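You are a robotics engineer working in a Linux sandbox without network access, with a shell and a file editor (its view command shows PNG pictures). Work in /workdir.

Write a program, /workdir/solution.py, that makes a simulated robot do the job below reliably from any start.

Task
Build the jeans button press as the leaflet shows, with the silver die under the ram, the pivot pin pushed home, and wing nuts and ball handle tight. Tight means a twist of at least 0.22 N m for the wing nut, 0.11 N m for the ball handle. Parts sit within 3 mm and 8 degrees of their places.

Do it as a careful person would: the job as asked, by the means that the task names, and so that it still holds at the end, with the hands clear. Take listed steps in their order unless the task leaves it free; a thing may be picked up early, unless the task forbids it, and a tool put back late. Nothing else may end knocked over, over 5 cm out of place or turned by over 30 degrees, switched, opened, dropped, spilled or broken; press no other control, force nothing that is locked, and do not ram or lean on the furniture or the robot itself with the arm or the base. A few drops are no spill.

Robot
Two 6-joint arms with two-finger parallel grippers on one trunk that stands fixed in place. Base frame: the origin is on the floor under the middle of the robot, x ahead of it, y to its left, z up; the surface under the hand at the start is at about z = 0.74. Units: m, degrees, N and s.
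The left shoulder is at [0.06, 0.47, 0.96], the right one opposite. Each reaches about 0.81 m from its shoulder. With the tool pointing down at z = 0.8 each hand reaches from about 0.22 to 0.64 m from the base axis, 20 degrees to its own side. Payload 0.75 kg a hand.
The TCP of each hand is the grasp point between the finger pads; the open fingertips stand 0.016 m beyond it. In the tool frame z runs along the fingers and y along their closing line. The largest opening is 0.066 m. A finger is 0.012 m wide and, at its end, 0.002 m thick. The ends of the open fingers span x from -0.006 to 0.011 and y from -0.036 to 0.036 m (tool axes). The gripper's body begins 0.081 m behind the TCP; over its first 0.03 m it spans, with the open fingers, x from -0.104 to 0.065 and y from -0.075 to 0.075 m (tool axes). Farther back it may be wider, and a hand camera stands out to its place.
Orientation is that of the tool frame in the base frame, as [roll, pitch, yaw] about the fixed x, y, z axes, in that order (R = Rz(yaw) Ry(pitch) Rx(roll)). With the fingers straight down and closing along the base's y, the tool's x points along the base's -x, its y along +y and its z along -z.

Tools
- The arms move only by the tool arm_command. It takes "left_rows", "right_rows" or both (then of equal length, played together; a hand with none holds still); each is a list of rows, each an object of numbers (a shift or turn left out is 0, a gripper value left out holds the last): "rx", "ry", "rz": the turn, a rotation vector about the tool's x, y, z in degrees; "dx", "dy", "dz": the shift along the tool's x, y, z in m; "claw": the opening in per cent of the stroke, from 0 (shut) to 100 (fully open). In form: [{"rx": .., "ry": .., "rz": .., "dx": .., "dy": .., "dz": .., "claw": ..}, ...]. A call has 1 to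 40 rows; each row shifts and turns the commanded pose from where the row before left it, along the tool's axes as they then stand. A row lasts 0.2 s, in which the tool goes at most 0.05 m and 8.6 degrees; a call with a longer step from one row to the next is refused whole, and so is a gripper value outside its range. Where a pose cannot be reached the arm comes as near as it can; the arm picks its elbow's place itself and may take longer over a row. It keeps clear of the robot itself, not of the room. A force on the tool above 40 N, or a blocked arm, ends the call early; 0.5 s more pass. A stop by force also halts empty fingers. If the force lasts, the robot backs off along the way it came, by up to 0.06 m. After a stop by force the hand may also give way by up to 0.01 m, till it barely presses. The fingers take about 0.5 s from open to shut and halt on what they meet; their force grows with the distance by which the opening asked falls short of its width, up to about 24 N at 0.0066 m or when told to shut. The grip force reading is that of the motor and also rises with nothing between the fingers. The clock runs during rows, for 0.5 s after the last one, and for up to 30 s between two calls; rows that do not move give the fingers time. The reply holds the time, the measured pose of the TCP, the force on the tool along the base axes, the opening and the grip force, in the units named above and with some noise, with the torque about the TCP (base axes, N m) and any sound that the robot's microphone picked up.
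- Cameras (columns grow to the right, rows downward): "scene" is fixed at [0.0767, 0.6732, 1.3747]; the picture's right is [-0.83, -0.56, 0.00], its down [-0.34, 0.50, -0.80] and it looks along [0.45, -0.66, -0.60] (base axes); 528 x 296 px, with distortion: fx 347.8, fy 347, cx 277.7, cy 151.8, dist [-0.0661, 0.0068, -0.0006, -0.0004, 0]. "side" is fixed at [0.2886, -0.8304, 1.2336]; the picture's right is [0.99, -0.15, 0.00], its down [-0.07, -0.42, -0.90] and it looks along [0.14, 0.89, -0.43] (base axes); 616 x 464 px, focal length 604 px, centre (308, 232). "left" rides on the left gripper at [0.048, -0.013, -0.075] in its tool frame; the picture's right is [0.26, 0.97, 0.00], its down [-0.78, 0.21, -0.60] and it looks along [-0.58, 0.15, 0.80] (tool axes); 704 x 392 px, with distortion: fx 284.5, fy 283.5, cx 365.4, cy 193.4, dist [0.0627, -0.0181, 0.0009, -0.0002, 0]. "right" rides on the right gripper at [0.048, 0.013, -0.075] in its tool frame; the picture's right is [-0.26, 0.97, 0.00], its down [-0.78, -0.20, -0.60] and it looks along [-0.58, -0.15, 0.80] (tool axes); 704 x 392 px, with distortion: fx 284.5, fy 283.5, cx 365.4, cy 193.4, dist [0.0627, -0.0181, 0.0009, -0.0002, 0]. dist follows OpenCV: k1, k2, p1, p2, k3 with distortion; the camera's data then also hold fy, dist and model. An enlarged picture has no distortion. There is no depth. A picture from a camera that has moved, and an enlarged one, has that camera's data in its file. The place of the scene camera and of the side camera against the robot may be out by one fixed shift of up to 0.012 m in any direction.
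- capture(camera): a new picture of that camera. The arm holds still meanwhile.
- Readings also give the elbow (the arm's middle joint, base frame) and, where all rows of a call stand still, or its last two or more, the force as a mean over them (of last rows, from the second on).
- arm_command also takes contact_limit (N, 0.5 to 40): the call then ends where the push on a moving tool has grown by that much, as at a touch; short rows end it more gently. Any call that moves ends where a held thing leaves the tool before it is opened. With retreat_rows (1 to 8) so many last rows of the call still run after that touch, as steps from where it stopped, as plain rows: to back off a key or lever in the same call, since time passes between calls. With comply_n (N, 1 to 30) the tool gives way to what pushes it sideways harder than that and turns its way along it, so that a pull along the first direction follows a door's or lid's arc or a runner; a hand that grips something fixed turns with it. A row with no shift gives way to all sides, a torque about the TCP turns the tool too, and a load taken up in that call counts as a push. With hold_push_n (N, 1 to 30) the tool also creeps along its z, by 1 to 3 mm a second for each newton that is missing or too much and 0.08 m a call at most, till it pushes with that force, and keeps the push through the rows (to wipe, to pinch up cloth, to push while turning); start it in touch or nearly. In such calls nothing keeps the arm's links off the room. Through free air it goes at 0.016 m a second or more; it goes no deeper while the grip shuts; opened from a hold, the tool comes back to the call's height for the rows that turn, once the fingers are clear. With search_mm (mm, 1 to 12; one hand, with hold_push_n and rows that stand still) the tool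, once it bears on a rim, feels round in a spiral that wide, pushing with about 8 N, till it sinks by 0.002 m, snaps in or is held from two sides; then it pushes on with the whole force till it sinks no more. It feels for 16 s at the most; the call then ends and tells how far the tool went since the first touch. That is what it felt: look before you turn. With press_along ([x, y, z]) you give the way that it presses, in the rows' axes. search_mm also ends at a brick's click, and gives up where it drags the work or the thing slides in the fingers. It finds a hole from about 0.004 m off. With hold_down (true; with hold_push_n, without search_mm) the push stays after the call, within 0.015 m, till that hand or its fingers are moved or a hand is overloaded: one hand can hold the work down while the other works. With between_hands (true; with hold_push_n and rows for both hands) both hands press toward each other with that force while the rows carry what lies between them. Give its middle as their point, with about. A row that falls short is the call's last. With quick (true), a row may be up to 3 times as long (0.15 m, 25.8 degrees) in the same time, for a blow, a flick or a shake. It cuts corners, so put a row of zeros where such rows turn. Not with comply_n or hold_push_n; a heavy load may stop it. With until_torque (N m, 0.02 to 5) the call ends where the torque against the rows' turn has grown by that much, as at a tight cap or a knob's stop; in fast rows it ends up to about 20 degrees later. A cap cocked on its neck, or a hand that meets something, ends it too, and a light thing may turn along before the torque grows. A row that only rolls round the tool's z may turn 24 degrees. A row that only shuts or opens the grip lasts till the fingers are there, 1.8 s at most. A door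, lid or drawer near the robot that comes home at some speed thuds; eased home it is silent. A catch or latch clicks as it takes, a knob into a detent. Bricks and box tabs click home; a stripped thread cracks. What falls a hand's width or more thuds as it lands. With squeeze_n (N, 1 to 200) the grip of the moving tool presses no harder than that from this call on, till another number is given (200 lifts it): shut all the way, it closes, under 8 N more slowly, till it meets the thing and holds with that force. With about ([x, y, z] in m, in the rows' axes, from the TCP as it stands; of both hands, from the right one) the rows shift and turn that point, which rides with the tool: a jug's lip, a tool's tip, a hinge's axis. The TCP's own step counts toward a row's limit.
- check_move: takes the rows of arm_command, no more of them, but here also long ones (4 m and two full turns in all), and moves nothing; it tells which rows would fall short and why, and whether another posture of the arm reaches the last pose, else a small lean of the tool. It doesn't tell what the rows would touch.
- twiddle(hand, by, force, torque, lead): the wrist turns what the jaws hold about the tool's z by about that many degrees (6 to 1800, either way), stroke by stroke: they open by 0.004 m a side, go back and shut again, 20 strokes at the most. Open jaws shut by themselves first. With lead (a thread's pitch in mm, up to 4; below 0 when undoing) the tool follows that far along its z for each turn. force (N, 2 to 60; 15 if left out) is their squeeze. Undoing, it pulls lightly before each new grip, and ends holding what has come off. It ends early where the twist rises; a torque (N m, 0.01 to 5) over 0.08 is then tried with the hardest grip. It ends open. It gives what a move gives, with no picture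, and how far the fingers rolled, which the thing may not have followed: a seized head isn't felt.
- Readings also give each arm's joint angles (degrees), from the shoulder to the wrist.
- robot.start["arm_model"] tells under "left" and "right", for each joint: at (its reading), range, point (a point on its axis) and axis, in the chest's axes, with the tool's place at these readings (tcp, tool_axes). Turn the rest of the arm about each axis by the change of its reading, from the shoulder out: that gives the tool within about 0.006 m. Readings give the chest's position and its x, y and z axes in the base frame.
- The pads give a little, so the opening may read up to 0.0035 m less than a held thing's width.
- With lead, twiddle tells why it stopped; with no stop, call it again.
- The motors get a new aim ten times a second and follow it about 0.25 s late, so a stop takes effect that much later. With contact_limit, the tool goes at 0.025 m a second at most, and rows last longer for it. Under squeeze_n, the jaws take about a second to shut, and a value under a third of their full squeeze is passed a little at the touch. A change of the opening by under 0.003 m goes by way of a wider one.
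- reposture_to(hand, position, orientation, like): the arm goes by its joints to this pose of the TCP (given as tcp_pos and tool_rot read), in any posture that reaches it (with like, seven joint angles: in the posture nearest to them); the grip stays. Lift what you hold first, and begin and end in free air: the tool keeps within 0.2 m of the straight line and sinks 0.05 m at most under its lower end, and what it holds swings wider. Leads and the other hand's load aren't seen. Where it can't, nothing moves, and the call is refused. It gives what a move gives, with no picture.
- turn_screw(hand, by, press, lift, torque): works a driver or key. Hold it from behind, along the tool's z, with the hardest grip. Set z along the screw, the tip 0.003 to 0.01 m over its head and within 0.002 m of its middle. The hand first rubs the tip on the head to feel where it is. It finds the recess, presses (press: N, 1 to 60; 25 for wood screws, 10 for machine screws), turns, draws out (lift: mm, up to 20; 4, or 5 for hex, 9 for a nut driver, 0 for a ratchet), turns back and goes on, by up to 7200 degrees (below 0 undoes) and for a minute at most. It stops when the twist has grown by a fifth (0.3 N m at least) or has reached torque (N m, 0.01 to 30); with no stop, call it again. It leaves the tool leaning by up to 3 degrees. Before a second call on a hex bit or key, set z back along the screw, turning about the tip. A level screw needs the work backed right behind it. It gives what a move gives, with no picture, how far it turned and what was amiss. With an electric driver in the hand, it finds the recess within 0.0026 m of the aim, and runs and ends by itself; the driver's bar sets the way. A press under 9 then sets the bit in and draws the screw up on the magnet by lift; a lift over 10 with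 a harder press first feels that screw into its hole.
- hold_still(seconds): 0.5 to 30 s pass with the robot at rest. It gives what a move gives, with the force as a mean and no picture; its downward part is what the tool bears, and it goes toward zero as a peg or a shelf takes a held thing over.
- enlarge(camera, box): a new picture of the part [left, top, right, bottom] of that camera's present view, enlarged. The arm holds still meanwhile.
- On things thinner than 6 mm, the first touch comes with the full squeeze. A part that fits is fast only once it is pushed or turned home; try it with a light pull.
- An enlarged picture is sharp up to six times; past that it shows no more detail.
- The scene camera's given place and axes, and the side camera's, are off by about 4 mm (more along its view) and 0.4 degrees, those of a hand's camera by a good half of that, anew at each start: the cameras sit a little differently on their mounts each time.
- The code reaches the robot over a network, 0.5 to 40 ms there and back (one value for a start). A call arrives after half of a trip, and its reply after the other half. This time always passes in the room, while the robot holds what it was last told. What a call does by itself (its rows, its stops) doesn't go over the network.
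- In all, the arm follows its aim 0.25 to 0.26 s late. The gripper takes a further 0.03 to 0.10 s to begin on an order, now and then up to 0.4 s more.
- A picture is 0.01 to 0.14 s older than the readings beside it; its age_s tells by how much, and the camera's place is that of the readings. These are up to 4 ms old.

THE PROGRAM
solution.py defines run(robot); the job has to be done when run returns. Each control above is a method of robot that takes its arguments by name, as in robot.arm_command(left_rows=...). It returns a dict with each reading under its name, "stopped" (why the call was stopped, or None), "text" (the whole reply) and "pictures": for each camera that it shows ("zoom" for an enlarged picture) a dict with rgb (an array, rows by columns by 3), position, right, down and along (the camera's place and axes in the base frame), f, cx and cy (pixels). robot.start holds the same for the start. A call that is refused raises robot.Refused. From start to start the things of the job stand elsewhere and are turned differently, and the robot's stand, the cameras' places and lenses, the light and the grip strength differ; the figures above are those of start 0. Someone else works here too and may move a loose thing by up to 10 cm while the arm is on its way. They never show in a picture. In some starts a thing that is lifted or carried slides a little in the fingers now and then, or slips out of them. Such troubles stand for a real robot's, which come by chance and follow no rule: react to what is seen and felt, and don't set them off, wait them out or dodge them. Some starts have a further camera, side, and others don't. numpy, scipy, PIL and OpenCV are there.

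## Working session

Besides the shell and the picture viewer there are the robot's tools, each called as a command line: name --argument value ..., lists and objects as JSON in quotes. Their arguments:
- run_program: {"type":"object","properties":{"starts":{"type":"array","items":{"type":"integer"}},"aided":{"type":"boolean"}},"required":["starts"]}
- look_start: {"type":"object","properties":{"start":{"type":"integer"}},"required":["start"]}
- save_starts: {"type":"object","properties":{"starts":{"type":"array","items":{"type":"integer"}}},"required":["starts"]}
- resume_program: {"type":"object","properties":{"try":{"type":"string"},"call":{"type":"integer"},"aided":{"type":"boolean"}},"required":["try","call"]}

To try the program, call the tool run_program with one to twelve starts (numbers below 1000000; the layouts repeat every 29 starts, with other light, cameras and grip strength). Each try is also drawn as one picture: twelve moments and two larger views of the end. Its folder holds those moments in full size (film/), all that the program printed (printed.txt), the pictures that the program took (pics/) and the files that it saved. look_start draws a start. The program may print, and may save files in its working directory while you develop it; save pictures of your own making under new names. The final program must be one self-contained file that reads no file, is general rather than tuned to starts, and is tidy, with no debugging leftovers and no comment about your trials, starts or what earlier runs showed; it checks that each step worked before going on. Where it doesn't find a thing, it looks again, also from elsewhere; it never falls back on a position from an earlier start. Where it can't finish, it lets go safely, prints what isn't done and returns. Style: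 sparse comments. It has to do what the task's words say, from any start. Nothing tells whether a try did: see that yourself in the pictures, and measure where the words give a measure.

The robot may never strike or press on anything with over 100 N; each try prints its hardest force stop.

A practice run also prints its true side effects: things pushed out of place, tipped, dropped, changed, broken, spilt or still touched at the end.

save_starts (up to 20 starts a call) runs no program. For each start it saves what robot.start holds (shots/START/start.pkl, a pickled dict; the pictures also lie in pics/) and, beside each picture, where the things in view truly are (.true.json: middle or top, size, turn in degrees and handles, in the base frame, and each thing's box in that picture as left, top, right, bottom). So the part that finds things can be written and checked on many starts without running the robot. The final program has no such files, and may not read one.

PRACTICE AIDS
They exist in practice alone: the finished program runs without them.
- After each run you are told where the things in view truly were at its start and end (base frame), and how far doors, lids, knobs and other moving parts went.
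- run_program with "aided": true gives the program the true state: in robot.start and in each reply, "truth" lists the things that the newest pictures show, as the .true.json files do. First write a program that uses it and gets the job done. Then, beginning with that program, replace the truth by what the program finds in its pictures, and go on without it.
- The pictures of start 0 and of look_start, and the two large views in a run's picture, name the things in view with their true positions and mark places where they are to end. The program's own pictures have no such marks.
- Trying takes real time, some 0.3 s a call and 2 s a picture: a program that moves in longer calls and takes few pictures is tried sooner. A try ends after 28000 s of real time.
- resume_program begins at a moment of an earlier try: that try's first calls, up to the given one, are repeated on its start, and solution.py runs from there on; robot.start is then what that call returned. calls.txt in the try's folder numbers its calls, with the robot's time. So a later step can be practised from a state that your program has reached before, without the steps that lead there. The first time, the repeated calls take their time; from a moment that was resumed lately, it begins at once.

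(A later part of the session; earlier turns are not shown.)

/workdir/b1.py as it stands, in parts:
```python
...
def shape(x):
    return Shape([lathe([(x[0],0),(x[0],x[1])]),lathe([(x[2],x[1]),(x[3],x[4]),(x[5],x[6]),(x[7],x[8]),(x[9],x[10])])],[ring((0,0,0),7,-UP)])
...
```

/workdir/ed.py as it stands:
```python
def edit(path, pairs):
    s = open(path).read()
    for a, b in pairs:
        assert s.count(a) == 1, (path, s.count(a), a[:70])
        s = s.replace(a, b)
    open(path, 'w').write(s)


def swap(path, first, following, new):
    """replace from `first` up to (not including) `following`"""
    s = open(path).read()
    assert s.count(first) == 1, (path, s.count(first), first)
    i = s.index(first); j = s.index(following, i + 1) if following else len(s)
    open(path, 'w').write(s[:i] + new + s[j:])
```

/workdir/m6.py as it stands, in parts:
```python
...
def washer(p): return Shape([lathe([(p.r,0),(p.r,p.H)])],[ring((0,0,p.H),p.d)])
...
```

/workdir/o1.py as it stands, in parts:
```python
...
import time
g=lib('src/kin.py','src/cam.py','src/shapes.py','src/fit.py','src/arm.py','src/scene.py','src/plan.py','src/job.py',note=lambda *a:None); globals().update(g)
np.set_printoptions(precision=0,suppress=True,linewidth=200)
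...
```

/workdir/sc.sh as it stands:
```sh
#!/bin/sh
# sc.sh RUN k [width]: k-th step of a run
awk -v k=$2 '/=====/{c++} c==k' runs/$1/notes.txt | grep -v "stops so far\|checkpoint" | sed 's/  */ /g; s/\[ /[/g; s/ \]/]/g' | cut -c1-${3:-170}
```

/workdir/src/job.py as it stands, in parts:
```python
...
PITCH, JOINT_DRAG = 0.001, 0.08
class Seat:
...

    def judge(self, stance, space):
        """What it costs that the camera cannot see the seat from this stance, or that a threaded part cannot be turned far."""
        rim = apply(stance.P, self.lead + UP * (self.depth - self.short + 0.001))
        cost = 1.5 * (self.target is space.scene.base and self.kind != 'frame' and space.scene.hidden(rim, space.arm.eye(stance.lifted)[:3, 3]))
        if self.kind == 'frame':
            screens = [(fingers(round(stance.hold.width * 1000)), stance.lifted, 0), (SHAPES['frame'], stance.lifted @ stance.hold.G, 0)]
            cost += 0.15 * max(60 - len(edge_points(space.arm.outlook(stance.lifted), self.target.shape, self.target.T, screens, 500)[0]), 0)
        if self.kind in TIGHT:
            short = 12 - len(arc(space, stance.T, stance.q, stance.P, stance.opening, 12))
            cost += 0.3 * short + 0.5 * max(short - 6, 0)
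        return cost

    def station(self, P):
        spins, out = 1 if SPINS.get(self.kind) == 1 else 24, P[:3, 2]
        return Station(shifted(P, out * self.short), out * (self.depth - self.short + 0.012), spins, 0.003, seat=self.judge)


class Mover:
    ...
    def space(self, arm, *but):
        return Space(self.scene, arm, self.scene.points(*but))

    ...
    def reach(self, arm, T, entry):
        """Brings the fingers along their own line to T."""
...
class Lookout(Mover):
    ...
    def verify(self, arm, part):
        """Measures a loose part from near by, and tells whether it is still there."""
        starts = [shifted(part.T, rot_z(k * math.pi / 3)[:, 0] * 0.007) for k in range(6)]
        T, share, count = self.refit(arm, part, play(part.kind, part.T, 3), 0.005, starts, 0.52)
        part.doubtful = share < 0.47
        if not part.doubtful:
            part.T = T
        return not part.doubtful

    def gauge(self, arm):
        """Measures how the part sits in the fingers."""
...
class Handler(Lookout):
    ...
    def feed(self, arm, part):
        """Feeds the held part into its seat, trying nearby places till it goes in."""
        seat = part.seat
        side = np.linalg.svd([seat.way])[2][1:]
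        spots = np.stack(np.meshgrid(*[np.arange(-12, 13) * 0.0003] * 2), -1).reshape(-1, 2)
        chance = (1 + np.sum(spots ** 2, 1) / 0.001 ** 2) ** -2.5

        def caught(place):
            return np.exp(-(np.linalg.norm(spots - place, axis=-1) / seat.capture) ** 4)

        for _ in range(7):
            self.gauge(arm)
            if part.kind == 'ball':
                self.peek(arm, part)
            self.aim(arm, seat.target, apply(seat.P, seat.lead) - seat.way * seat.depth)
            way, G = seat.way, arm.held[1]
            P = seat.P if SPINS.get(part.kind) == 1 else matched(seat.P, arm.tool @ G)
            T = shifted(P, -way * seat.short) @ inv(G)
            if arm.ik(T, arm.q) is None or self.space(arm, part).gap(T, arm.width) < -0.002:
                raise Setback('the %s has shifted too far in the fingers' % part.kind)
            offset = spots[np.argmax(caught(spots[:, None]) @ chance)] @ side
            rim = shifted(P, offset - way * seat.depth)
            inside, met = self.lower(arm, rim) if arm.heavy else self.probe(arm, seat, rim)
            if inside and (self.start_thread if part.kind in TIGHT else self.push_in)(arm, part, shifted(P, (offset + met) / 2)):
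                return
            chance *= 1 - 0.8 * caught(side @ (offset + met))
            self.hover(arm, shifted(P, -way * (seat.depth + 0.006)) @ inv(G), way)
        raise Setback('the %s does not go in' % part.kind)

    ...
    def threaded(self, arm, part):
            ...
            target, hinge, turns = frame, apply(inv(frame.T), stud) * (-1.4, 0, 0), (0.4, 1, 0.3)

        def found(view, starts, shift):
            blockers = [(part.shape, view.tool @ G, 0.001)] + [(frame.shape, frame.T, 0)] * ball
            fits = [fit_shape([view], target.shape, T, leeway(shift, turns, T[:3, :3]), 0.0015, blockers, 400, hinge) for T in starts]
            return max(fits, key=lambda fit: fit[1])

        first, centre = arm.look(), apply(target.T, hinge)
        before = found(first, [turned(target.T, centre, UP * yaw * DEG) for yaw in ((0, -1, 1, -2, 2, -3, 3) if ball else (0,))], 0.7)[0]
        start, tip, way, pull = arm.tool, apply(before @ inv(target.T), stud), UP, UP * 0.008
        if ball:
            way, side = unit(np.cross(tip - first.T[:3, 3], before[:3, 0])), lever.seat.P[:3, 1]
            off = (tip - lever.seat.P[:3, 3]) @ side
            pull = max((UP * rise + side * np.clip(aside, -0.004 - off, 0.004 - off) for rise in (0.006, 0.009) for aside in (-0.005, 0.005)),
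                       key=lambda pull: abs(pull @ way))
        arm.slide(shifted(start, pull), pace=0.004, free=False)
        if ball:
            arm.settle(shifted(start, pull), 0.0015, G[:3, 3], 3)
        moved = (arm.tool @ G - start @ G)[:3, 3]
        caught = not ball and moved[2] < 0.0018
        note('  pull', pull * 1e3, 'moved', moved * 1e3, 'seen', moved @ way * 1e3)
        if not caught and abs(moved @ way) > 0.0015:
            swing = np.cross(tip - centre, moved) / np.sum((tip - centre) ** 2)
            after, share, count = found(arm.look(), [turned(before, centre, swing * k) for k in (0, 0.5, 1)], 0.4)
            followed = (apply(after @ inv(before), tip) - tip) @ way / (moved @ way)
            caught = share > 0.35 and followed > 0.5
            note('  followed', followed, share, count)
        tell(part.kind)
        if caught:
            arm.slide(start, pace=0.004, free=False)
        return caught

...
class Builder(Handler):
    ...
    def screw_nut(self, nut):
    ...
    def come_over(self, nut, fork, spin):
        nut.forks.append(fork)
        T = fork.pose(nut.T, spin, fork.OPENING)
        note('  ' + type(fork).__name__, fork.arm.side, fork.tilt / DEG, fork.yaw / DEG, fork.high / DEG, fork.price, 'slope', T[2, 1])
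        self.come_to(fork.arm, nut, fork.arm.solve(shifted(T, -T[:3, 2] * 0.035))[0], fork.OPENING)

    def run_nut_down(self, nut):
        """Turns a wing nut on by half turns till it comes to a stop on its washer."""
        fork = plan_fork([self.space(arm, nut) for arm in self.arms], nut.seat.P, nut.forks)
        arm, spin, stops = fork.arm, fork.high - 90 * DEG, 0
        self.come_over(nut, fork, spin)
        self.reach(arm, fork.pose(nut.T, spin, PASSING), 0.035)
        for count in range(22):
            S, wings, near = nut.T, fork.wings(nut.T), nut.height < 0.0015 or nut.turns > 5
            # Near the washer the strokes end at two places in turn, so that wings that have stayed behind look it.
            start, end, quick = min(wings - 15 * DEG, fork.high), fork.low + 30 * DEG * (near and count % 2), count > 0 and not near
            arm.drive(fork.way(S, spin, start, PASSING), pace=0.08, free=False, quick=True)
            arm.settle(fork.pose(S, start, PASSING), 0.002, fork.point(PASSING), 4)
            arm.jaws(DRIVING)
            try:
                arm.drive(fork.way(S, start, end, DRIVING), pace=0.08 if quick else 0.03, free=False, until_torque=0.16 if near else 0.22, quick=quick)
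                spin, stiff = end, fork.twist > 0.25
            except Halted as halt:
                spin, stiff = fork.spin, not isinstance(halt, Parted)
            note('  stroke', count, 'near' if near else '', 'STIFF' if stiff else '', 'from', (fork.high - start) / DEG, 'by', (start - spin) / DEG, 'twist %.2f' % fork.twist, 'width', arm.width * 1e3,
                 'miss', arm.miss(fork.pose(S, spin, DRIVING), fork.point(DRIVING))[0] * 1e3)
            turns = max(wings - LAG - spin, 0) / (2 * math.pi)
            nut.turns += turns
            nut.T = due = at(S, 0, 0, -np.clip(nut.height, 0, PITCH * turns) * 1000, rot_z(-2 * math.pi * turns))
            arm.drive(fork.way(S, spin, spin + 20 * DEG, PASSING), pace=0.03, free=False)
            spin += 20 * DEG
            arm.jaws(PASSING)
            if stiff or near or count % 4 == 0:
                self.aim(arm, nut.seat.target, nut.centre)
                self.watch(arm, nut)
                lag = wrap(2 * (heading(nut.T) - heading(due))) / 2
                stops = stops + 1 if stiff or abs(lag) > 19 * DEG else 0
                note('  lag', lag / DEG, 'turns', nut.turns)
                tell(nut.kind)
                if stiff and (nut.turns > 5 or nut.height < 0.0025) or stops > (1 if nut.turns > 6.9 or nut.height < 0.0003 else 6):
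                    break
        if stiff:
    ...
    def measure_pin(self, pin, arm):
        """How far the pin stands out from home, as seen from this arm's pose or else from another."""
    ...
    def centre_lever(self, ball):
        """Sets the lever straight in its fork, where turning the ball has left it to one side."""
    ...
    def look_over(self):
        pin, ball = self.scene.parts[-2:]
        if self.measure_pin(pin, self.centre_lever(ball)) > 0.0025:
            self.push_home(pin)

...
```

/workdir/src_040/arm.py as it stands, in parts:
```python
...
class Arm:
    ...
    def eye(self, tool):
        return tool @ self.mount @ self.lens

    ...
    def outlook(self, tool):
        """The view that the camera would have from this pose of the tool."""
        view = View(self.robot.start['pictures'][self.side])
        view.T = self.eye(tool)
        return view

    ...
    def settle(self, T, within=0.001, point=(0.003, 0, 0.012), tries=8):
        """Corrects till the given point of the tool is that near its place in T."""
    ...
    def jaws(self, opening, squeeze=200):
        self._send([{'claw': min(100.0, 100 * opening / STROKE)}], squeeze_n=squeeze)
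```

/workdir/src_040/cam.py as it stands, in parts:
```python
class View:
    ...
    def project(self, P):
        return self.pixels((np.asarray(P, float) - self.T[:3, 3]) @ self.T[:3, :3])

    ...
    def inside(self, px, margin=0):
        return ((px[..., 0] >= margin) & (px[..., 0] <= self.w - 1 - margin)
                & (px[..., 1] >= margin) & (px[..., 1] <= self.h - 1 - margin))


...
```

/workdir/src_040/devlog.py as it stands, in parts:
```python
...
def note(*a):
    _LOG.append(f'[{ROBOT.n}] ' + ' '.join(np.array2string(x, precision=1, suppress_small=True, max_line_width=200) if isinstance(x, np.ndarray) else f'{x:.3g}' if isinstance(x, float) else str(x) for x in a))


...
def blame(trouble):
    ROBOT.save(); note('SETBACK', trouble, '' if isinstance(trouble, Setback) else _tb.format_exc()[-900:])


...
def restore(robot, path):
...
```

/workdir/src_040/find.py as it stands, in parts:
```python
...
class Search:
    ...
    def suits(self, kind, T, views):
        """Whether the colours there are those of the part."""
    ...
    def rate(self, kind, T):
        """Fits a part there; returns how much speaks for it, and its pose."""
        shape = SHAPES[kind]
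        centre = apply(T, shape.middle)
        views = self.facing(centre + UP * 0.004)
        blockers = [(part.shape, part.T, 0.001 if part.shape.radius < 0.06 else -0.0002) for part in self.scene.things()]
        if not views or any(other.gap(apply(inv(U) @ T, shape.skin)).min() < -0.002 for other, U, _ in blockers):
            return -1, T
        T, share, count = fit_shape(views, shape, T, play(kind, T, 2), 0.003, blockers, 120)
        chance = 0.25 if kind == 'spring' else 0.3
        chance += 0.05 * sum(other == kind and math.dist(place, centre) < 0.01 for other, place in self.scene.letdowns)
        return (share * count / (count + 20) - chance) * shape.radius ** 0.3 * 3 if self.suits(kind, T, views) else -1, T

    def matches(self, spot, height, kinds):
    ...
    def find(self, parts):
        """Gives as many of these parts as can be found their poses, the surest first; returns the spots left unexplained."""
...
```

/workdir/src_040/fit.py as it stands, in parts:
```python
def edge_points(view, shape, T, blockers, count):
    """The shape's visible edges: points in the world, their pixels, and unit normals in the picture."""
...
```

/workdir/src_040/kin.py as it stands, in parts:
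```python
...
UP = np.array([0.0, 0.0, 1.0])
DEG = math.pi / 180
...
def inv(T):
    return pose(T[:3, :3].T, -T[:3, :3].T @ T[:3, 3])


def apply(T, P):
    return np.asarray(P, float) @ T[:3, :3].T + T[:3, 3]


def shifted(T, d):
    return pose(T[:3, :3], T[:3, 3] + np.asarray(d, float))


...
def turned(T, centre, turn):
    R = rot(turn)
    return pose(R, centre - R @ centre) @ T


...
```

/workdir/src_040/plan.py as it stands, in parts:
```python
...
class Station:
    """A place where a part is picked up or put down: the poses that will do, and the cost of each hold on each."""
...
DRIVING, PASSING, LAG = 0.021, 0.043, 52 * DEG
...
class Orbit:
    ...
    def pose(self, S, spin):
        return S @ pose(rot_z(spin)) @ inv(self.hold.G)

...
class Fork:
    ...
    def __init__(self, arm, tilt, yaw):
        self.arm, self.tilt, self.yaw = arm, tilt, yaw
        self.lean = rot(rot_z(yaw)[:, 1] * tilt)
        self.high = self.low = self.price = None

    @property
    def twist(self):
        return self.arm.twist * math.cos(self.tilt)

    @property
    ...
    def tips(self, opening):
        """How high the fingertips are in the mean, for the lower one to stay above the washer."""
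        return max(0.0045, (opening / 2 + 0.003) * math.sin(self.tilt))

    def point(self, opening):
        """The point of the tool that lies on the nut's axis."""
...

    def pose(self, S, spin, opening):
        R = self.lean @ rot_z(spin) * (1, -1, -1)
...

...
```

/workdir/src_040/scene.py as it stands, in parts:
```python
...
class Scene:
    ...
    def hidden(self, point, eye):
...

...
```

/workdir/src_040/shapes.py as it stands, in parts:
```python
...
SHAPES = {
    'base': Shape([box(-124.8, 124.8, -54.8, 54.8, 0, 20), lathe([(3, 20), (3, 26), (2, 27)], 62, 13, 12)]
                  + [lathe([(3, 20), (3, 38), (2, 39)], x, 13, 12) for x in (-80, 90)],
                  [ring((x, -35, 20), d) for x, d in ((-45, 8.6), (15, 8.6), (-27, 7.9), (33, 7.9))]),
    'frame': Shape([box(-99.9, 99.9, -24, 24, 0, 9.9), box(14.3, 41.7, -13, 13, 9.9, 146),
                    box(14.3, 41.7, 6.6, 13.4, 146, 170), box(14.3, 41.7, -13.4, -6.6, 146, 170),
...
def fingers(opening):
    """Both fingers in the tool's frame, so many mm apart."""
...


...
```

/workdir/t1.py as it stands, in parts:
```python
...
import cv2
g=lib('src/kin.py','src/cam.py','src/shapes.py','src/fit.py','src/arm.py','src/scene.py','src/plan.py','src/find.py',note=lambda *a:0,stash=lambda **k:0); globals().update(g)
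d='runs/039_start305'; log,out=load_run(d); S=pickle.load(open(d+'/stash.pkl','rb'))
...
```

```bash
cd /workdir && cat > tmp/e41.py <<'EOF'
from ed import edit
edit('src/job.py', [
('''    def judge(self, stance, space):
        """What it costs that the camera cannot see the seat from this stance, or that a threaded part cannot be turned far."""
        rim = apply(stance.P, self.lead + UP * (self.depth - self.short + 0.001))
        cost = 1.5 * (self.target is space.scene.base and self.kind != 'frame' and space.scene.hidden(rim, space.arm.eye(stance.lifted)[:3, 3]))
        if self.kind == 'frame':
            screens = [(fingers(round(stance.hold.width * 1000)), stance.lifted, 0), (SHAPES['frame'], stance.lifted @ stance.hold.G, 0)]
            cost += 0.15 * max(60 - len(edge_points(space.arm.outlook(stance.lifted), self.target.shape, self.target.T, screens, 500)[0]), 0)
''', '''    def judge(self, under, stance, space):
        """What it costs that the camera cannot see the target, which lies at under, or that a threaded part cannot be turned far."""
        rim, view = apply(stance.P, self.lead + UP * (self.depth - self.short + 0.001)), space.arm.outlook(stance.lifted)
        cost = 0.0
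        if self.kind == 'frame' or self.target is space.scene.frame:
            screens = [(fingers(round(stance.hold.width * 1000)), stance.lifted, 0), (SHAPES[self.kind], stance.lifted @ stance.hold.G, 0)]
            count = len(edge_points(view, self.target.shape, under, screens, 500)[0])
            cost += 0.15 * max(60 - count, 0) if self.kind == 'frame' else 0.07 * max(80 - count, 0) + (not view.inside(view.project(rim)))
        elif self.target is space.scene.base:
            cost += 1.5 * space.scene.hidden(rim, view.T[:3, 3])
'''),
('''        return Station(shifted(P, out * self.short), out * (self.depth - self.short + 0.012), spins, 0.003, seat=self.judge)''',
 '''        judge = functools.partial(self.judge, P @ inv(self.local))
        return Station(shifted(P, out * self.short), out * (self.depth - self.short + 0.012), spins, 0.003, seat=judge)'''),
('''        part.doubtful = share < 0.47
''', '''        part.doubtful = share < (0.37 if part.kind == 'wing nut' else 0.45)
'''),
('''        for _ in range(7):
            self.gauge(arm)
            if part.kind == 'ball':''', '''        for _ in range(3 if part.kind == 'ball' else 7):
            self.gauge(arm)
            if part.kind == 'ball':'''),
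('''        before = found(first, [turned(target.T, centre, UP * yaw * DEG) for yaw in ((0, -1, 1, -2, 2, -3, 3) if ball else (0,))], 0.7)[0]
''', '''        before, clear, _ = found(first, [turned(target.T, centre, UP * yaw * DEG) for yaw in ((0, -1, 1, -2, 2, -3, 3) if ball else (0,))], 0.7)
'''),
('''            caught = share > 0.35 and followed > 0.5
            note('  followed', followed, share, count)''', '''            caught = followed > 0.27 or share < 0.55 * clear if ball else share > 0.35 and followed > 0.5
            note('  followed', followed, share, count, 'before', clear)'''),
('''        arm, spin, stops = fork.arm, fork.high - 90 * DEG, 0
        self.come_over(nut, fork, spin)
        self.reach(arm, fork.pose(nut.T, spin, PASSING), 0.035)
        for count in range(22):
            S, wings, near = nut.T, fork.wings(nut.T), nut.height < 0.0015 or nut.turns > 5
''', '''        arm, spin, stops = fork.arm, fork.high - 90 * DEG, 0
        self.come_over(nut, fork, spin)
        self.reach(arm, fork.pose(nut.T, spin, PASSING), 0.035)
        for count in range(22):
            S, wings, near = nut.T, fork.wings(nut.T), nut.height < 0.0015 or nut.turns > 5
            fork.room = np.clip(nut.height, 0, 0.006 - PITCH * min(nut.turns, 6))
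'''),
('''            arm.settle(fork.pose(S, start, PASSING), 0.002, fork.point(PASSING), 4)
            arm.jaws(DRIVING)
''', '''            arm.settle(fork.pose(S, start, PASSING), 0.003, fork.point(PASSING), 3)
            arm.jaws(DRIVING)
            arm.settle(fork.pose(S, start, DRIVING), 0.0018, fork.point(DRIVING), 3)
'''),
('''            spin += 20 * DEG
            arm.jaws(PASSING)
''', '''            spin += 20 * DEG
            arm.jaws(PASSING)
            arm.settle(fork.pose(S, spin, PASSING), 0.003, fork.point(PASSING), 2)
'''),
('''        if self.measure_pin(pin, self.centre_lever(ball)) > 0.0025:''', '''        if self.measure_pin(pin, self.centre_lever(ball)) > 0.0013:'''),
])
edit('src/plan.py', [
('''        self.high = self.low = self.price = None

    @property
    def twist(self):
        return self.arm.twist * math''', '''        self.high = self.low = self.price = None
        self.room = 0.0

    @property
    def twist(self):
        return self.arm.twist * math'''),
('''        """How high the fingertips are in the mean, for the lower one to stay above the washer."""
        return max(0.0045, (opening / 2 + 0.003) * math.sin(self.tilt))
''', '''        """How high the fingertips are in the mean, for the lower one to stay above the washer, which is room below the nut."""
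        driving = max(0.0045, (DRIVING / 2 + 0.003) * math.sin(self.tilt) - min(self.room, 0.002))
        return max(driving, opening / 2 * math.sin(self.tilt) - self.room)
'''),
])
edit('src/find.py', [
('''        chance = 0.25 if kind == 'spring' else 0.3
        chance += 0.05 * sum(other == kind and math.dist(place, centre) < 0.01 for other, place in self.scene.letdowns)
        return (share * count / (count + 20) - chance) * shape.radius ** 0.3 * 3 if self.suits(kind, T, views) else -1, T
''', '''        score = (share * count / (count + 20) - {'spring': 0.25, 'wing nut': 0.27}.get(kind, 0.3)) * shape.radius ** 0.3 * 3
        letdowns = sum(other == kind and math.dist(place, centre) < 0.01 for other, place in self.scene.letdowns)
        if letdowns:
            score = min(score, 0.155 - 0.005 * letdowns)
        return score if self.suits(kind, T, views) else -1, T
'''),
])
EOF
python tmp/e41.py && sed -n 1,140p src/scene.py
```

```text
X, Y, Z = (1, 0, 0), (0, 1, 0), (0, 0, 1)
# Where a part is gripped: centre, closing axis, width, how far the fingertips reach past the centre (mm), and a price.
GRIPS = {
    'frame': [((28, 0, 129), X, 27.4, 13, 0), ((22, 0, 129), Y, 26, 13, 0.4)],
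    'washer': [((0, 0, 1), Y, 18, 3.5, 0), ((0, 0, 1), Y, 18, 0.5, 3)],
    'wing nut': [((0, 0, 12.5), X, 33.6, 5, 0), ((0, 0, 7), Y, 14, 3, 0), ((0, 0, 7), (1, 2, 0), 14, 3, 2), ((0, 0, 7), (-1, 2, 0), 14, 3, 2)],
    'silver die': [((0, 0, 19.5), Y, 22, 5, 0)],
    'brass die': [((0, 0, 19.5), Y, 18, 5, 0)],
    'black die': [((0, 0, 19.5), Y, 18, 5, 0)],
    'spring': [((0, 0, 17), Y, 18.4, 5, 0)],
    'ram': [((0, 0, 80), Y, 22, 6, 0)],
    'lever': [((10, 0, 12), Y, 11.6, 5.5, 0), ((10, 0, 9.3), Z, 18.6, 3, 1)],
    'pin': [((0, 0, 41), Y, 17, 4.5, 0)],
    'ball': [((0, 0, 21.5), Y, 32, 7, 0)],
}
# The ways a part can rest on the table, as turns about its x and y, and before these about its z (degrees).
RESTS = {
    'frame': [(0, 0), (85, 0), (-85, 0)],
    'washer': [(0, 0)],
    'wing nut': [(0, 0), (121, 0), (180, 0), (90, 0, 12), (90, 0, -12)],
    'silver die': [(0, 0), (0, 90), (0, 180)],
    'brass die': [(0, 0), (0, 90), (0, 180)],
    'black die': [(0, 0), (0, 90), (0, 180)],
    'spring': [(0, 0), (0, 90)],
    'ram': [(0, 0), (0, 86), (0, 180)],
    'lever': [(0, 0), (90, 0), (-90, 0)],
    'pin': [(90, 0), (180, 0)],
    'ball': [(0, 0), (0, 69), (0, 180)],
}
# The ways a part may be put down between two grips, and their prices.
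PAUSES = {
    'frame': [((0, 0), 0)], 'washer': [((0, 0), 3)], 'wing nut': [((0, 0), 0), ((121, 0), 3), ((38, 0), 2)],
    'silver die': [((0, 0), 1), ((0, 90), 1)], 'brass die': [((0, 0), 1), ((0, 90), 1)], 'black die': [((0, 0), 1), ((0, 90), 1)],
    'spring': [((0, 0), 0), ((0, 90), 2)], 'ram': [((0, 86), 0)], 'lever': [((0, 0), 0), ((90, 0), 2), ((-90, 0), 2)],
    'pin': [((90, 0), 0)], 'ball': [((0, 0), 0), ((0, 69), 3)],
}
# Patches of the board (cm from its middle), in each of which the freest spot is a place to put things down.
CELLS = (((-17, -14, -11), (-8, -4, 0, 4), (7, 9, 11), (13, 15)),
         ((-29, -26, -23), (-20, -17, -14), (-11, -8, -5), (-2, 0, 2), (5, 8, 11), (14, 17, 20), (23, 26, 29)))
SPINS = {'frame': 1, 'lever': 1, 'wing nut': 2}
LIFT = 0.03


def lattice(centre, half, step, z=BOARD_Z):
    xs, ys = (np.arange(-h, h + step / 2, step) + c for c, h in zip(centre, np.broadcast_to(half, 2)))
    return np.stack(np.meshgrid(xs, ys, z, indexing='ij'), -1).reshape(-1, 3)


def lying(kind, way, yaw):
    """The pose of a part that rests in this way with its middle over the origin."""
    shape, R = SHAPES[kind], rot_z(yaw) @ rot(np.radians([*way[:2], 0])) @ rot_z(sum(way[2:]) * DEG)
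    return pose(R, -np.r_[(R @ shape.middle)[:2], (shape.corners @ R[2]).min()])


def rolls(kind, T):
    """Whether this is a wing nut on the side of its hub."""
    return kind == 'wing nut' and abs(T[2, 2]) < 0.25


def play(kind, T, shift):
    """The leeway of a part that rests as in T, within so many mm."""
    tilt = 1.5 if kind in ('frame', 'ram', 'pin') else 0.5
    return leeway((shift, shift, 0.3 + tilt / 2), 6 if rolls(kind, T) else (tilt, tilt, 8))


class Part:
    def __init__(self, kind, T=None):
        self.kind, self.shape, self.T = kind, SHAPES[kind], T
        self.built = self.doubtful = self.snug = False
        self.seat, self.failed, self.forks, self.turns = None, [], [], 0.0

    @property
    def centre(self):
        return apply(self.T, self.shape.middle)

    @property
    def height(self):
        """How far it is above its seat."""
        return self.T[2, 3] - self.seat.P[2, 3]


class Scene:
    def __init__(self):
        self.board, self.holders, self.base = Part('board'), Part('holders'), Part('base')
        self.parts = [Part(kind) for kind in ('frame', 'washer', 'washer', 'wing nut', 'wing nut', 'silver die', 'brass die',
                                              'black die', 'spring', 'ram', 'lever', 'pin', 'ball')]
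        self.frame, self.lever, self.pin = self.parts[0], self.parts[10], self.parts[11]
        self.letdowns = []

    def things(self, *but):
        return [p for p in [self.holders, self.base] + self.parts if p.T is not None and p not in but]

    def doubt(self, part):
        """Notes that a part did not turn out as it was found."""
        part.doubtful = True
        self.letdowns.append((part.kind, part.centre))

    def points(self, *but):
        """Points all over the things; till the frame is found, also wherever its top may be."""
        P = np.vstack([apply(p.T, p.shape.skin) for p in self.things(*but)])
        if self.frame.T is None:
            P = np.vstack([P, lattice(self.board.T[:2, 3], (0.2, 0.46), 0.02, BOARD_Z + 0.17)])
        return P[P[:, 2] > BOARD_Z + 0.001]

    def move(self, target, T):
        """Gives a thing a new pose, and takes along what is built on it."""
        change, target.T = T @ inv(target.T), T
        for part in self.parts:
            if part.built and part.seat.target is target:
                self.move(part, change @ part.T)

    def hidden(self, point, eye):
        return any(p.shape.hides(apply(inv(p.T), [point]), apply(inv(p.T), eye))[0] for p in self.things())

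    def level(self, P, rim=0.0):
        on_board = np.all(np.abs(P[..., :2] - self.board.T[:2, 3]) < np.add((0.21, 0.34), rim), -1)
        return np.where(on_board, BOARD_Z, TABLE_Z)

    def support(self, P):
        """The height of what a thing at these places would lie on."""
        z = self.level(P)
        for part in [self.holders, self.base] + [self.frame] * self.frame.built:
            local = np.abs(apply(inv(part.T), P)[..., None, :2] - part.shape.decks[:, :2]) < part.shape.decks[:, 2:4]
            z = np.maximum(z, (local.all(-1) * (part.T[2, 3] + part.shape.decks[:, 4])).max(-1))
        return z

    def lattice(self, centre, half, step):
        places = lattice(centre, half, step)
        places[:, 2] = self.support(places)
        return places

    def room(self, P):
        """The least gap between these points and the table, the leaflet behind the board, and the robot's stand."""
        leaflet = self.board.T[0, 3] + 0.222 + 0.45 * (P[:, 2] - TABLE_Z) - P[:, 0]
        return min((P[:, 2] - self.level(P, 0.002)).min(), leaflet.min(), np.maximum(P[:, 0] - 0.205, P[:, 2] - 0.86).min())

    def rest(self, kind, way, yaw, place):
        """The pose of a part that rests with its middle over this place; over an edge it leans."""
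```

```bash
cd /workdir && ./sc.sh 040_start322 5 170 | sed -n 1,70p; ls exp; cat exp/res*.py 2>/dev/null | head -30
```

```text
[425] ===== wing nut clock 614
[425] plan wing nut right ((0, 0, 12.5), (1, 0, 0)) 40 -1 1.08 True
[425] go left 1 [17.2 -30.9 120.4 1.1 89.6 0.9]
[426] go right 1 [39.6 27.8 118.6 -78.9 28.6 121.3]
[429] fit wing nut [-0.3 0.8 -0.3] [0.1 -0. -1.7] 0.597 217 1
[436] width 32.9 of 33.6 off [-0.2 -0.5 0.9]
[438] gauge wing nut [-0.4 0.1 -0.] [-0.1 -0. -0.7] 0.593 131
[438] go right 2 [43.4 51.9 62. 37.3 34.3 -55.4]
[440] gauge wing nut [0.4 -0.1 -0.3] [-0.6 -0.1 1.1] 0.523 131
[442] aim [-0. 0.2 -0.6] [0.1 0.1 0.2] 0.692 375 1
[442] aim base [-0.6 -0.8 0.2] [0.1 0.1 -0.2] 0.854 427
[461] probe 3.3/9.7T 1.6/6.5T 0.9/5.1T 1.7/2.9T 0.8/3.6T 0.8/4.2T 0.8/2.9T 0.5/1.7 0.3/1.7 0.5/0.9 0.4/0.9 0.3/0.8 0.3/0.8W 0.3/0.8W 0.5/0.8W 0.1/0.6W 0.3/0.6W 0.1/0.4W 0
[461] start thread 72
[464] pull [0. 0. 8.] moved [-2. -0.8 0.4] seen 0.435
[464] TRUE wing nut [-85. 0. 21.] yaw 167 tilt 0 | base [479. 130. 765.] -90
[464] TRUE wing nut [85. 0. 28.] yaw 182 tilt 0 | base [479. 130. 765.] -90
[467] let go [0.8 -0.9 0.4] 39.6
[469] fit wing nut [-1. 1.7 2.] [-0.3 -0.4 2.3] 0.647 217 1
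[469] TRUE wing nut [-85.2 -0.4 21.] yaw 168 tilt 0 | base [479. 131. 765.] -91
[469] TRUE wing nut [84.8 0.6 28.] yaw 183 tilt 0 | base [479. 131. 765.] -91
[469] Fork right 33 240 -50 3.92 slope 0.186
[469] go right 1 [46.8 45. 68.1 14.7 33.6 -1.7]
[473] aim [-0. 1.6 -0.3] [-0.1 0.2 -0.5] 0.651 486 1
[473] aim base [-0.4 -0.8 -0.] [0.1 -0.1 -0.] 0.841 544
[474] fit wing nut [0.7 -1.9 -0.2] [-0.2 0. -2.6] 0.628 206 1
[474] watch: off [-0.3 -0.3 7.3]
[483] stroke 0 from 53.6 by 176 twist 0.10 width 20.8 miss [7.6 -6.2 -0.6]
[487] aim [0.4 1.3 0.6] [-0.7 0.4 -0.3] 0.692 550 1
[487] aim base [-0.1 -0.3 -0.3] [0.2 -0. 0.1] 0.972 554
[488] fit wing nut [0.1 -0. -0.2] [0.5 0.5 77.1] 0.686 225 15
[488] watch: off [-0.1 -0.2 6.7]
[488] lag 76.9 turns 0.587
[488] TRUE wing nut [-85.2 -0.4 21.] yaw 168 tilt 0 | base [479. 131. 765.] -91
[488] TRUE wing nut [84.8 1.6 28.] yaw 120 tilt 0 | base [479. 131. 765.] -91
[491] stroke 1 from 116 by 114 twist 0.11 width 21.2 miss [1.8 -3. -3.2]
[497] stroke 2 from 13 by 217 twist 0.06 width 20.7 miss [7.3 -4.9 0.1]
[503] stroke 3 from 13 by 217 twist -0.00 width 20.5 miss [2.3 0.4 -2.1]
[509] stroke 4 from 13 by 217 twist 0.02 width 20.8 miss [2.7 0.3 -1.8]
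[513] aim [5.8 0.7 1.] [-0.8 0.5 1.3] 0.671 517 1
[513] aim base [-0.2 -0.4 -0.5] [0.2 -0.1 0.1] 0.956 488
[514] fit wing nut [0.1 -0.1 0.3] [0.1 -0.1 31.] 0.671 227 1
[514] watch: off [0.1 -0.3 5.2]
[514] lag 32.4 turns 2.3
[514] TRUE wing nut [-84.8 0.4 21.] yaw 167 tilt 0 | base [482. 131. 765.] -89
[514] TRUE wing nut [85.2 0.4 27.] yaw 253 tilt 0 | base [482. 131. 765.] -89
[519] stroke 5 from 0 by 230 twist 0.07 width 20.7 miss [-6.2 7.5 -4.7]
[525] stroke 6 from 13 by 217 twist 0.16 width 20.5 miss [-2.8 4.8 -8.1]
[531] stroke 7 from 13 by 217 twist 0.03 width 20.7 miss [-5.4 5.1 -6.6]
[538] stroke 8 from 13 by 217 twist 0.01 width 21.2 miss [-0.8 -0.9 -10.8]
[542] aim [2.9 0.9 0.7] [-0.8 0.6 0.4] 0.702 455 1
[542] aim base [-0.2 -0.2 -0.1] [0.1 -0. 0.2] 0.968 390
[543] fit wing nut [-0.3 -0. 0.7] [0.6 1.1 107.5] 0.686 223 15
[543] watch: off [-0.2 -0.4 3.8]
[543] lag -71.9 turns 4.39
[543] TRUE wing nut [-84.8 -0.6 21.] yaw 167 tilt 0 | base [484. 131. 765.] -89
[543] TRUE wing nut [85.2 0.4 26.] yaw 149 tilt 0 | base [484. 131. 765.] -89
[547] stroke 9 from 84.9 by 145 twist 0.03 width 20.7 miss [8.5 -3.4 1.5]
[555] stroke 10 from 13 by 217 twist 0.01 width 20.7 miss [-4.9 6. -6.4]
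[562] stroke 11 near from 13 by 187 twist 0.11 width 21.8 miss [-2.7 9.1 2.2]
[566] aim [2.1 0.6 0.6] [-0.8 1. 0.3] 0.774 523 1
[566] aim base [-0.1 -0.3 -0.1] [0.3 0.1 -0.1] 0.946 449
[567] fit wing nut [-0.1 0. 0.1] [-0. 0. 19.8] 0.673 220 1
[567] watch: off [-0.3 -0.4 2.7]
[567] lag 20.1 turns 5.61
[567] TRUE wing nut [-84.6 -0.2 21.] yaw 167 tilt 0 | base [485. 131. 765.] -88
[567] TRUE wing nut [85.5 -0.2 25.] yaw 90 tilt 0 | base [485. 131. 765.] -88
[573] stroke 12 near from 143 by 87 twist 0.08 width 21.5 miss [5.5 -4.3 -1.]
[577] aim [1.2 0.5 0.6] [-0.6 0.6 -0.1] 0.731 510 1
[577] aim base [-0.1 -0.3 -0.2] [0.2 -0. 0.3] 0.968 534
[578] fit wing nut [0.1 0.2 0.3] [0.1 -0.1 15.5] 0.661 230 1
aided.py
basic.py
e1.py
e10.py
e11.py
e12.py
e13.py
e14.py
e15.py
e16.py
e17.py
e18.py
e2.py
e20.py
e21.py
e22.py
e23.py
e24.py
e25.py
e26.py
e27.py
e3.py
e30.py
e4.py
e5.py
e6.py
e7.py
e8.py
e9.py
full.py
t20.py
```

```bash
cd /workdir && python - <<'EOF'
from ed import edit
edit('src/job.py', [('fork.room = np.clip(nut.height, 0, 0.006 - PITCH * min(nut.turns, 6))', 'fork.room = max(nut.height, 0)')])
EOF
cat > exp/r41.py <<'EOF'


def main(robot):
    b = restore(robot, '/workdir/runs/040_start322/state_4in.pkl')
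    nut = b.scene.parts[4]
    note('===== nut', nut.built)
    ROBOT.limit = robot.start0.get('clock', 0) + 1250
    try:
        b.screw_nut(nut)
    except Overtime:
        note('OVERTIME')
    except Setback as s:
        blame(s)
EOF
./mk.sh exp/r41.py; grep -n "checkpoint 4in" runs/040_start322/notes.txt; sed -n 469p runs/040_start322/calls.txt
export OMP_NUM_THREADS=1; cat mock.py | head -60
```

```text
198:[469] checkpoint 4in
469 677.7 s enlarge
"""flow + planning check without physics or pictures: python mock.py starts"""
from tools import *
import time, traceback
np.set_printoptions(precision=1,suppress=True,legacy='1.25')
g={}
for n in 'kin cam shapes fit arm scene plan find job devlog'.split(): exec(compile(open(f'src/{n}.py').read(),f'src/{n}.py','exec'),g)
globals().update({k:v for k,v in g.items() if not k.startswith('__')})
FAIL=eval(os.environ.get('FAIL','{}'))   # name -> set of call counts that fail
COUNT={}
def failing(name):
    COUNT[name]=COUNT.get(name,0)+1
    return COUNT[name] in FAIL.get(name,()) or RATE and RNG.random()<RATE.get(name,0)
RATE=eval(os.environ.get('RATE','{}')); RNG=np.random.default_rng(int(os.environ.get('SEED',0)))
class Refused(Exception): pass
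class Mock:
    Refused=Refused
    def __init__(s,start): s.start=start; s.clock=0; s.expect=0; s.torque=0; s.pics=0; s.short=0.02
    def bind(s,b):
        s.b=b; s.st={a.side:dict(a=a,q=a.q.copy(),cmd=a.aim.copy(),w=a.width) for a in b.arms}
    def goto(s,st,T):
        a=st['a']; aim=a.chain.solve(T,st['q'])[0]; low,high=a.band(st['q'])-a.learnt
        st['q']=np.clip(st['q'],aim-high,aim-low); st['cmd']=T
    def reply(s,stopped=None):
        r=dict(stopped=stopped,text='',pictures={},clock=s.clock)
        for side,st in s.st.items():
            a=st['a']; T=a.chain.fk(st['q'])
            r[side+'_tcp_pos']=T[:3,3]; r[side+'_tool_rot']=Rotation.from_matrix(T[:3,:3]).as_euler('xyz',degrees=True)
            r[side+'_joint angles']=np.insert(np.degrees(st['q'])*[-a.sign,1,1,-a.sign,1,-a.sign],2,0)
            r[side+'_gripper_width']=st['w']; r[side+'_ft_torque']=-T[:3,2]*s.torque
        return r
    def arm_command(s,left_rows=None,right_rows=None,**kw):
        st=s.st['left' if left_rows else 'right']; rows=left_rows or right_rows
        assert 1<=len(rows)<=40
        for k,r in enumerate(rows):
            if s.torque and kw.get('until_torque') and k>len(rows)/3: return s.reply('torque')
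            d=[r.get(k,0) for k in ('dx','dy','dz')]; v=np.radians([r.get(k,0) for k in ('rx','ry','rz')]); m=3 if kw.get('quick') else 1
            assert np.linalg.norm(d)<=0.05*m and np.linalg.norm(v)<=8.6*DEG*m,(r,kw)
            s.goto(st,st['cmd']@pose(rot(v),d))
            if 'claw' in r:
                assert 0<=r['claw']<=100
                st['w']=r['claw']/100*STROKE
                if r['claw']==0: st['w']=s.expect
                if abs(st['w']-0.039)<1e-6: st['w']=0.0464; s.short=0
        s.clock+=0.2*len(rows)+0.5
        if len(rows)>1 and failing('halt'): return s.reply('force')
        if len(rows)>1 and st['a'].held and failing('slip'): st['w']=s.expect=0; return s.reply('the held thing left the tool')
        return s.reply()
    def reposture_to(s,hand,position,orientation,like):
        s.goto(s.st[hand],pose(Rotation.from_euler('xyz',orientation,degrees=True).as_matrix(),position)); s.clock+=0.7
        return s.reply()
    def hold_still(s,seconds):
        s.clock+=seconds; return s.reply()
    def capture(s,camera,box=None):
        st=s.st[camera]; a=st['a']; T=nudge(a.chain.fk(st['q'])@a.lens,a.bias); p=dict(s.start['pictures'][camera]); s.pics+=1
        p.update(position=T[:3,3],right=T[:3,0],down=T[:3,1],along=T[:3,2])
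        return dict(text='',pictures={camera:p,'zoom':p})
    enlarge=capture
def fake_fit(views,shape,T,*a,**k):
    return T,0.8,200
g['fit_shape']=fake_fit
```

```bash
cd /workdir && export OMP_NUM_THREADS=1; sed -n 60,140p mock.py; (nohup python mock.py 1 9 18 4 3 15 > tmp/mock41.txt 2>&1 &)
```

```text
g['fit_shape']=fake_fit
def fake_pin(view,P,blockers):
    T=at(P,0,0,M.short*1000); M.short=min(M.short,0.004); return T,0.8
g['fit_pin']=fake_pin
def hook(cls,name,before):
    f=getattr(cls,name)
    def h(self,*a,**k): before(self,*a,**k); return f(self,*a,**k)
    setattr(cls,name,h)
hook(Handler,'pick',lambda b,part,stance: setattr(M,'expect',0 if failing('miss') else stance.hold.width))
hook(Builder,'grip',lambda b,orbit: (setattr(M,'expect',0.032),setattr(M,'torque',0.35*(b.scene.parts[12].turns>6.5))))
hook(Builder,'push_home',lambda b,p: setattr(M,'expect',0))
hook(Fork,'wings',lambda f,w: (setattr(M,'torque',0.45*(NUT.turns>5.5)),setattr(M,'expect',0.014)))
hook(Builder,'screw_nut',lambda b,nut: globals().__setitem__('NUT',nut))
hook(Builder,'mount',lambda b,p: (setattr(M,'torque',0),g['note']('=====',p.kind,'clock',M.clock,'pics',M.pics,'cpu',time.process_time())))
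_thr=Handler.threaded
Handler.threaded=lambda b,arm,part: (_thr(b,arm,part),not failing('thread'))[1]
g['checkpoint']=lambda *a: None; Logged.save=lambda s: None
def seek(b,wanted,views=()):
    for p in b.scene.parts:
        if p.doubtful:
            for arm in b.viewers(p.centre,2): pass
            p.doubtful=False; p.T=HOME[p] if p.T[2,3]>0.76 else p.T
Lookout.seek=seek; Lookout.survey=lambda b: None
for s in map(int,sys.argv[1:]):
    path=next(p for p in (f'runs/038_start{s}/state_survey.pkl',f'tmp/survey_{s}.pkl',f'runs/034_start{s}/state_survey.pkl') if os.path.exists(p))
    S=pickle.load(open(path,'rb')); M=Mock(S['start']); R=g['ROBOT']=Logged(M); g['_LOG'].clear(); t=time.time()
    b=Builder(R)
    for a,d in zip(b.arms,S['arms']):
        a.__dict__.update(d); a.adopt(np.r_[a.errors,0,0][:17]); a.q=b.parking(a); a.aim=a.chain.fk(a.q); a.parked=True; a.learnt*=0
    for p,d in zip([b.scene.board,b.scene.holders,b.scene.base]+b.scene.parts,S['parts']): p.T=d['T']
    HOME={p:p.T for p in b.scene.parts}
    M.bind(b)
    with contextlib.redirect_stdout(None): left=b.build()
    open(f'tmp/mock_{s}.txt','w').write('\n'.join(g['_LOG']))
    print('START',s,'left',left,'calls',R.n,'pics',M.pics,'clock',round(M.clock),'cpu',round(time.time()-t))
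    seen={}
    for l in g['_LOG']:
        if 'SETBACK' in l: k=l.split('SETBACK')[1].strip(); seen[k]=seen.get(k,0)+1
    for k,n in seen.items(): print('   ',n,'x',k[:60],k[-330:] if 'Traceback' in k else '')
```

resume_program --try "040_start322" --call 469 --aided true

```text
start 322: the program ran to its end; ended at 844 s after 96 calls; force stops 0; side effects: press nut1 is still touched; picture: runs/041_start322/film.png
truly, at the start (base frame, m): press frame middle [0.547, -0.111, 0.831], turned 170.0 degrees; washer middle [0.322, 0.225, 0.755], turned -90.0 degrees; washer middle [0.322, 0.175, 0.755], turned -90.0 degrees; button die middle [0.595, 0.118, 0.759], turned -76.0 degrees; rivet die middle [0.293, 0.295, 0.759], turned 71.0 degrees; eyelet die middle [0.554, 0.432, 0.759], turned -85.0 degrees; return spring middle [0.274, 0.176, 0.759], turned 129.0 degrees; press ram middle [0.415, 0.302, 0.789], turned 3.0 degrees; press lever middle [0.384, 0.128, 0.756], turned -90.0 degrees; pivot pin middle [0.378, -0.06, 0.754], turned -90.0 degrees; wing nut middle [0.285, -0.044, 0.755], turned 63.0 degrees; wing nut middle [0.496, -0.262, 0.749], turned 80.0 degrees; ball handle middle [0.285, -0.123, 0.763], turned 103.0 degrees; press base middle [0.479, 0.13, 0.765], turned -90.0 degrees; grey project board middle [0.482, 0.13, 0.758], turned -90.0 degrees
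truly, at the end (base frame, m): press frame middle [0.524, 0.123, 0.851], turned -78.0 degrees; washer middle [0.505, 0.205, 0.777], turned -48.0 degrees; washer middle [0.54, 0.039, 0.777], turned 176.0 degrees; button die middle [0.595, 0.118, 0.759], turned -76.0 degrees; rivet die middle [0.293, 0.295, 0.759], turned 71.0 degrees; eyelet die middle [0.554, 0.432, 0.759], turned -85.0 degrees; return spring middle [0.274, 0.176, 0.759], turned 129.0 degrees; press ram middle [0.415, 0.302, 0.789], turned 3.0 degrees; press lever middle [0.384, 0.128, 0.756], turned -90.0 degrees; pivot pin middle [0.378, -0.06, 0.754], turned -90.0 degrees; wing nut middle [0.506, 0.205, 0.787], turned 89.0 degrees; wing nut middle [0.541, 0.039, 0.793], turned -79.0 degrees; ball handle middle [0.285, -0.123, 0.763], turned 103.0 degrees; press base middle [0.51, 0.124, 0.765], turned -78.0 degrees; grey project board middle [0.482, 0.13, 0.758], turned -90.0 degrees; button press leaflet middle [0.822, 0.084, 0.873], turned -87.0 degrees
```

```bash
cd /workdir; cat runs/041_start322/notes.txt | grep -v "stops so far" | sed 's/  */ /g; s/\[ /[/g; s/ \]/]/g' | cut -c1-150 | grep -v "\-8[45]\.[0-9]* " | head -60; cat tmp/mock41.txt
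```

```text
[469] ===== nut True
[469] Fork right 33 240 -50 3.93 slope 0.186
[469] go right 1 [46.9 45.3 67.7 14.6 33.5 -1.6]
[473] aim [0.1 1.5 -0.2] [-0.1 0.2 -0.5] 0.657 473 1
[473] aim base [-0.4 -0.7 -0.1] [0.1 -0.1 -0.] 0.847 544
[474] fit wing nut [0.7 -1.9 -0.3] [-0.1 0. -2.5] 0.634 206 1
[474] watch: off [-0.3 -0.2 7.2]
[484] stroke 0 from 53.6 by 176 twist 0.02 width 20.7 miss [8.8 -7.7 -2.3]
[490] aim [10.1 2. 0.3] [-0.6 0.7 2.7] 0.636 537 1
[490] aim base [-0.4 -0.2 -0.1] [0.1 -0.1 -0.1] 0.941 391
[491] fit wing nut [0. -0.2 -0.4] [0.9 0.7 77.6] 0.701 180 15
[491] watch: off [-0.2 -0.3 6.4]
[491] lag 80.2 turns 0.587
[491] TRUE wing nut [85.5 0.8 28.] yaw 120 tilt 0 | base [484. 132. 765.] -88
[496] stroke 1 from 113 by 117 twist 0.08 width 21.3 miss [-0.7 -1.4 -3.6]
[502] stroke 2 from 13 by 217 twist 0.04 width 21.3 miss [-1.9 0.6 -4.1]
[510] stroke 3 from 13 by 217 twist 0.03 width 21.3 miss [-1.9 1.8 -3.4]
[518] stroke 4 from 13 by 217 twist 0.05 width 21.5 miss [-1.2 1.2 -4.1]
[523] aim [15.9 0.4 0.5] [-0.5 0.9 4.3] 0.576 589 7
[523] aim base [-0.3 -0.2 -0.2] [0.1 -0.2 -0.1] 0.954 385
[524] fit wing nut [0.2 0.4 0.8] [0.9 0.7 84.7] 0.716 192 15
[524] watch: off [0. 0. 5.4]
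[524] lag 88.8 turns 2.31
[524] TRUE wing nut [84.9 0.7 28.] yaw 125 tilt 0 | base [493. 130. 765.] -84
[531] stroke 5 from 104 by 126 twist 0.14 width 21.5 miss [6.1 -8. -2.7]
[540] stroke 6 from 13 by 217 twist 0.10 width 21.5 miss [-7. 8.2 -11.6]
[549] stroke 7 from 13 by 217 twist 0.10 width 20 miss [-12.8 12.2 -8.4]
[560] stroke 8 from 13 by 217 twist 0.00 width 21.1 miss [3.8 0.7 4.]
[565] aim [4.6 -5.6 2.5] [-0.2 0.1 5.5] 0.268 573 7
[565] SETBACK the press is not where it was 
[565] cpu 9.21 clock 844
START 1 left [] calls 886 pics 187 clock 1333 cpu 53
START 9 left [] calls 883 pics 188 clock 1303 cpu 69
START 18 left ['brass die', 'black die', 'spring', 'ram', 'lever', 'pin', 'ball', 'the last check'] calls 469 pics 94 clock 729 cpu 39
    7 x no way to grip the brass die 
START 4 left [] calls 905 pics 190 clock 1367 cpu 61
START 3 left [] calls 857 pics 175 clock 1238 cpu 68
START 15 left [] calls 869 pics 176 clock 1266 cpu 75
```

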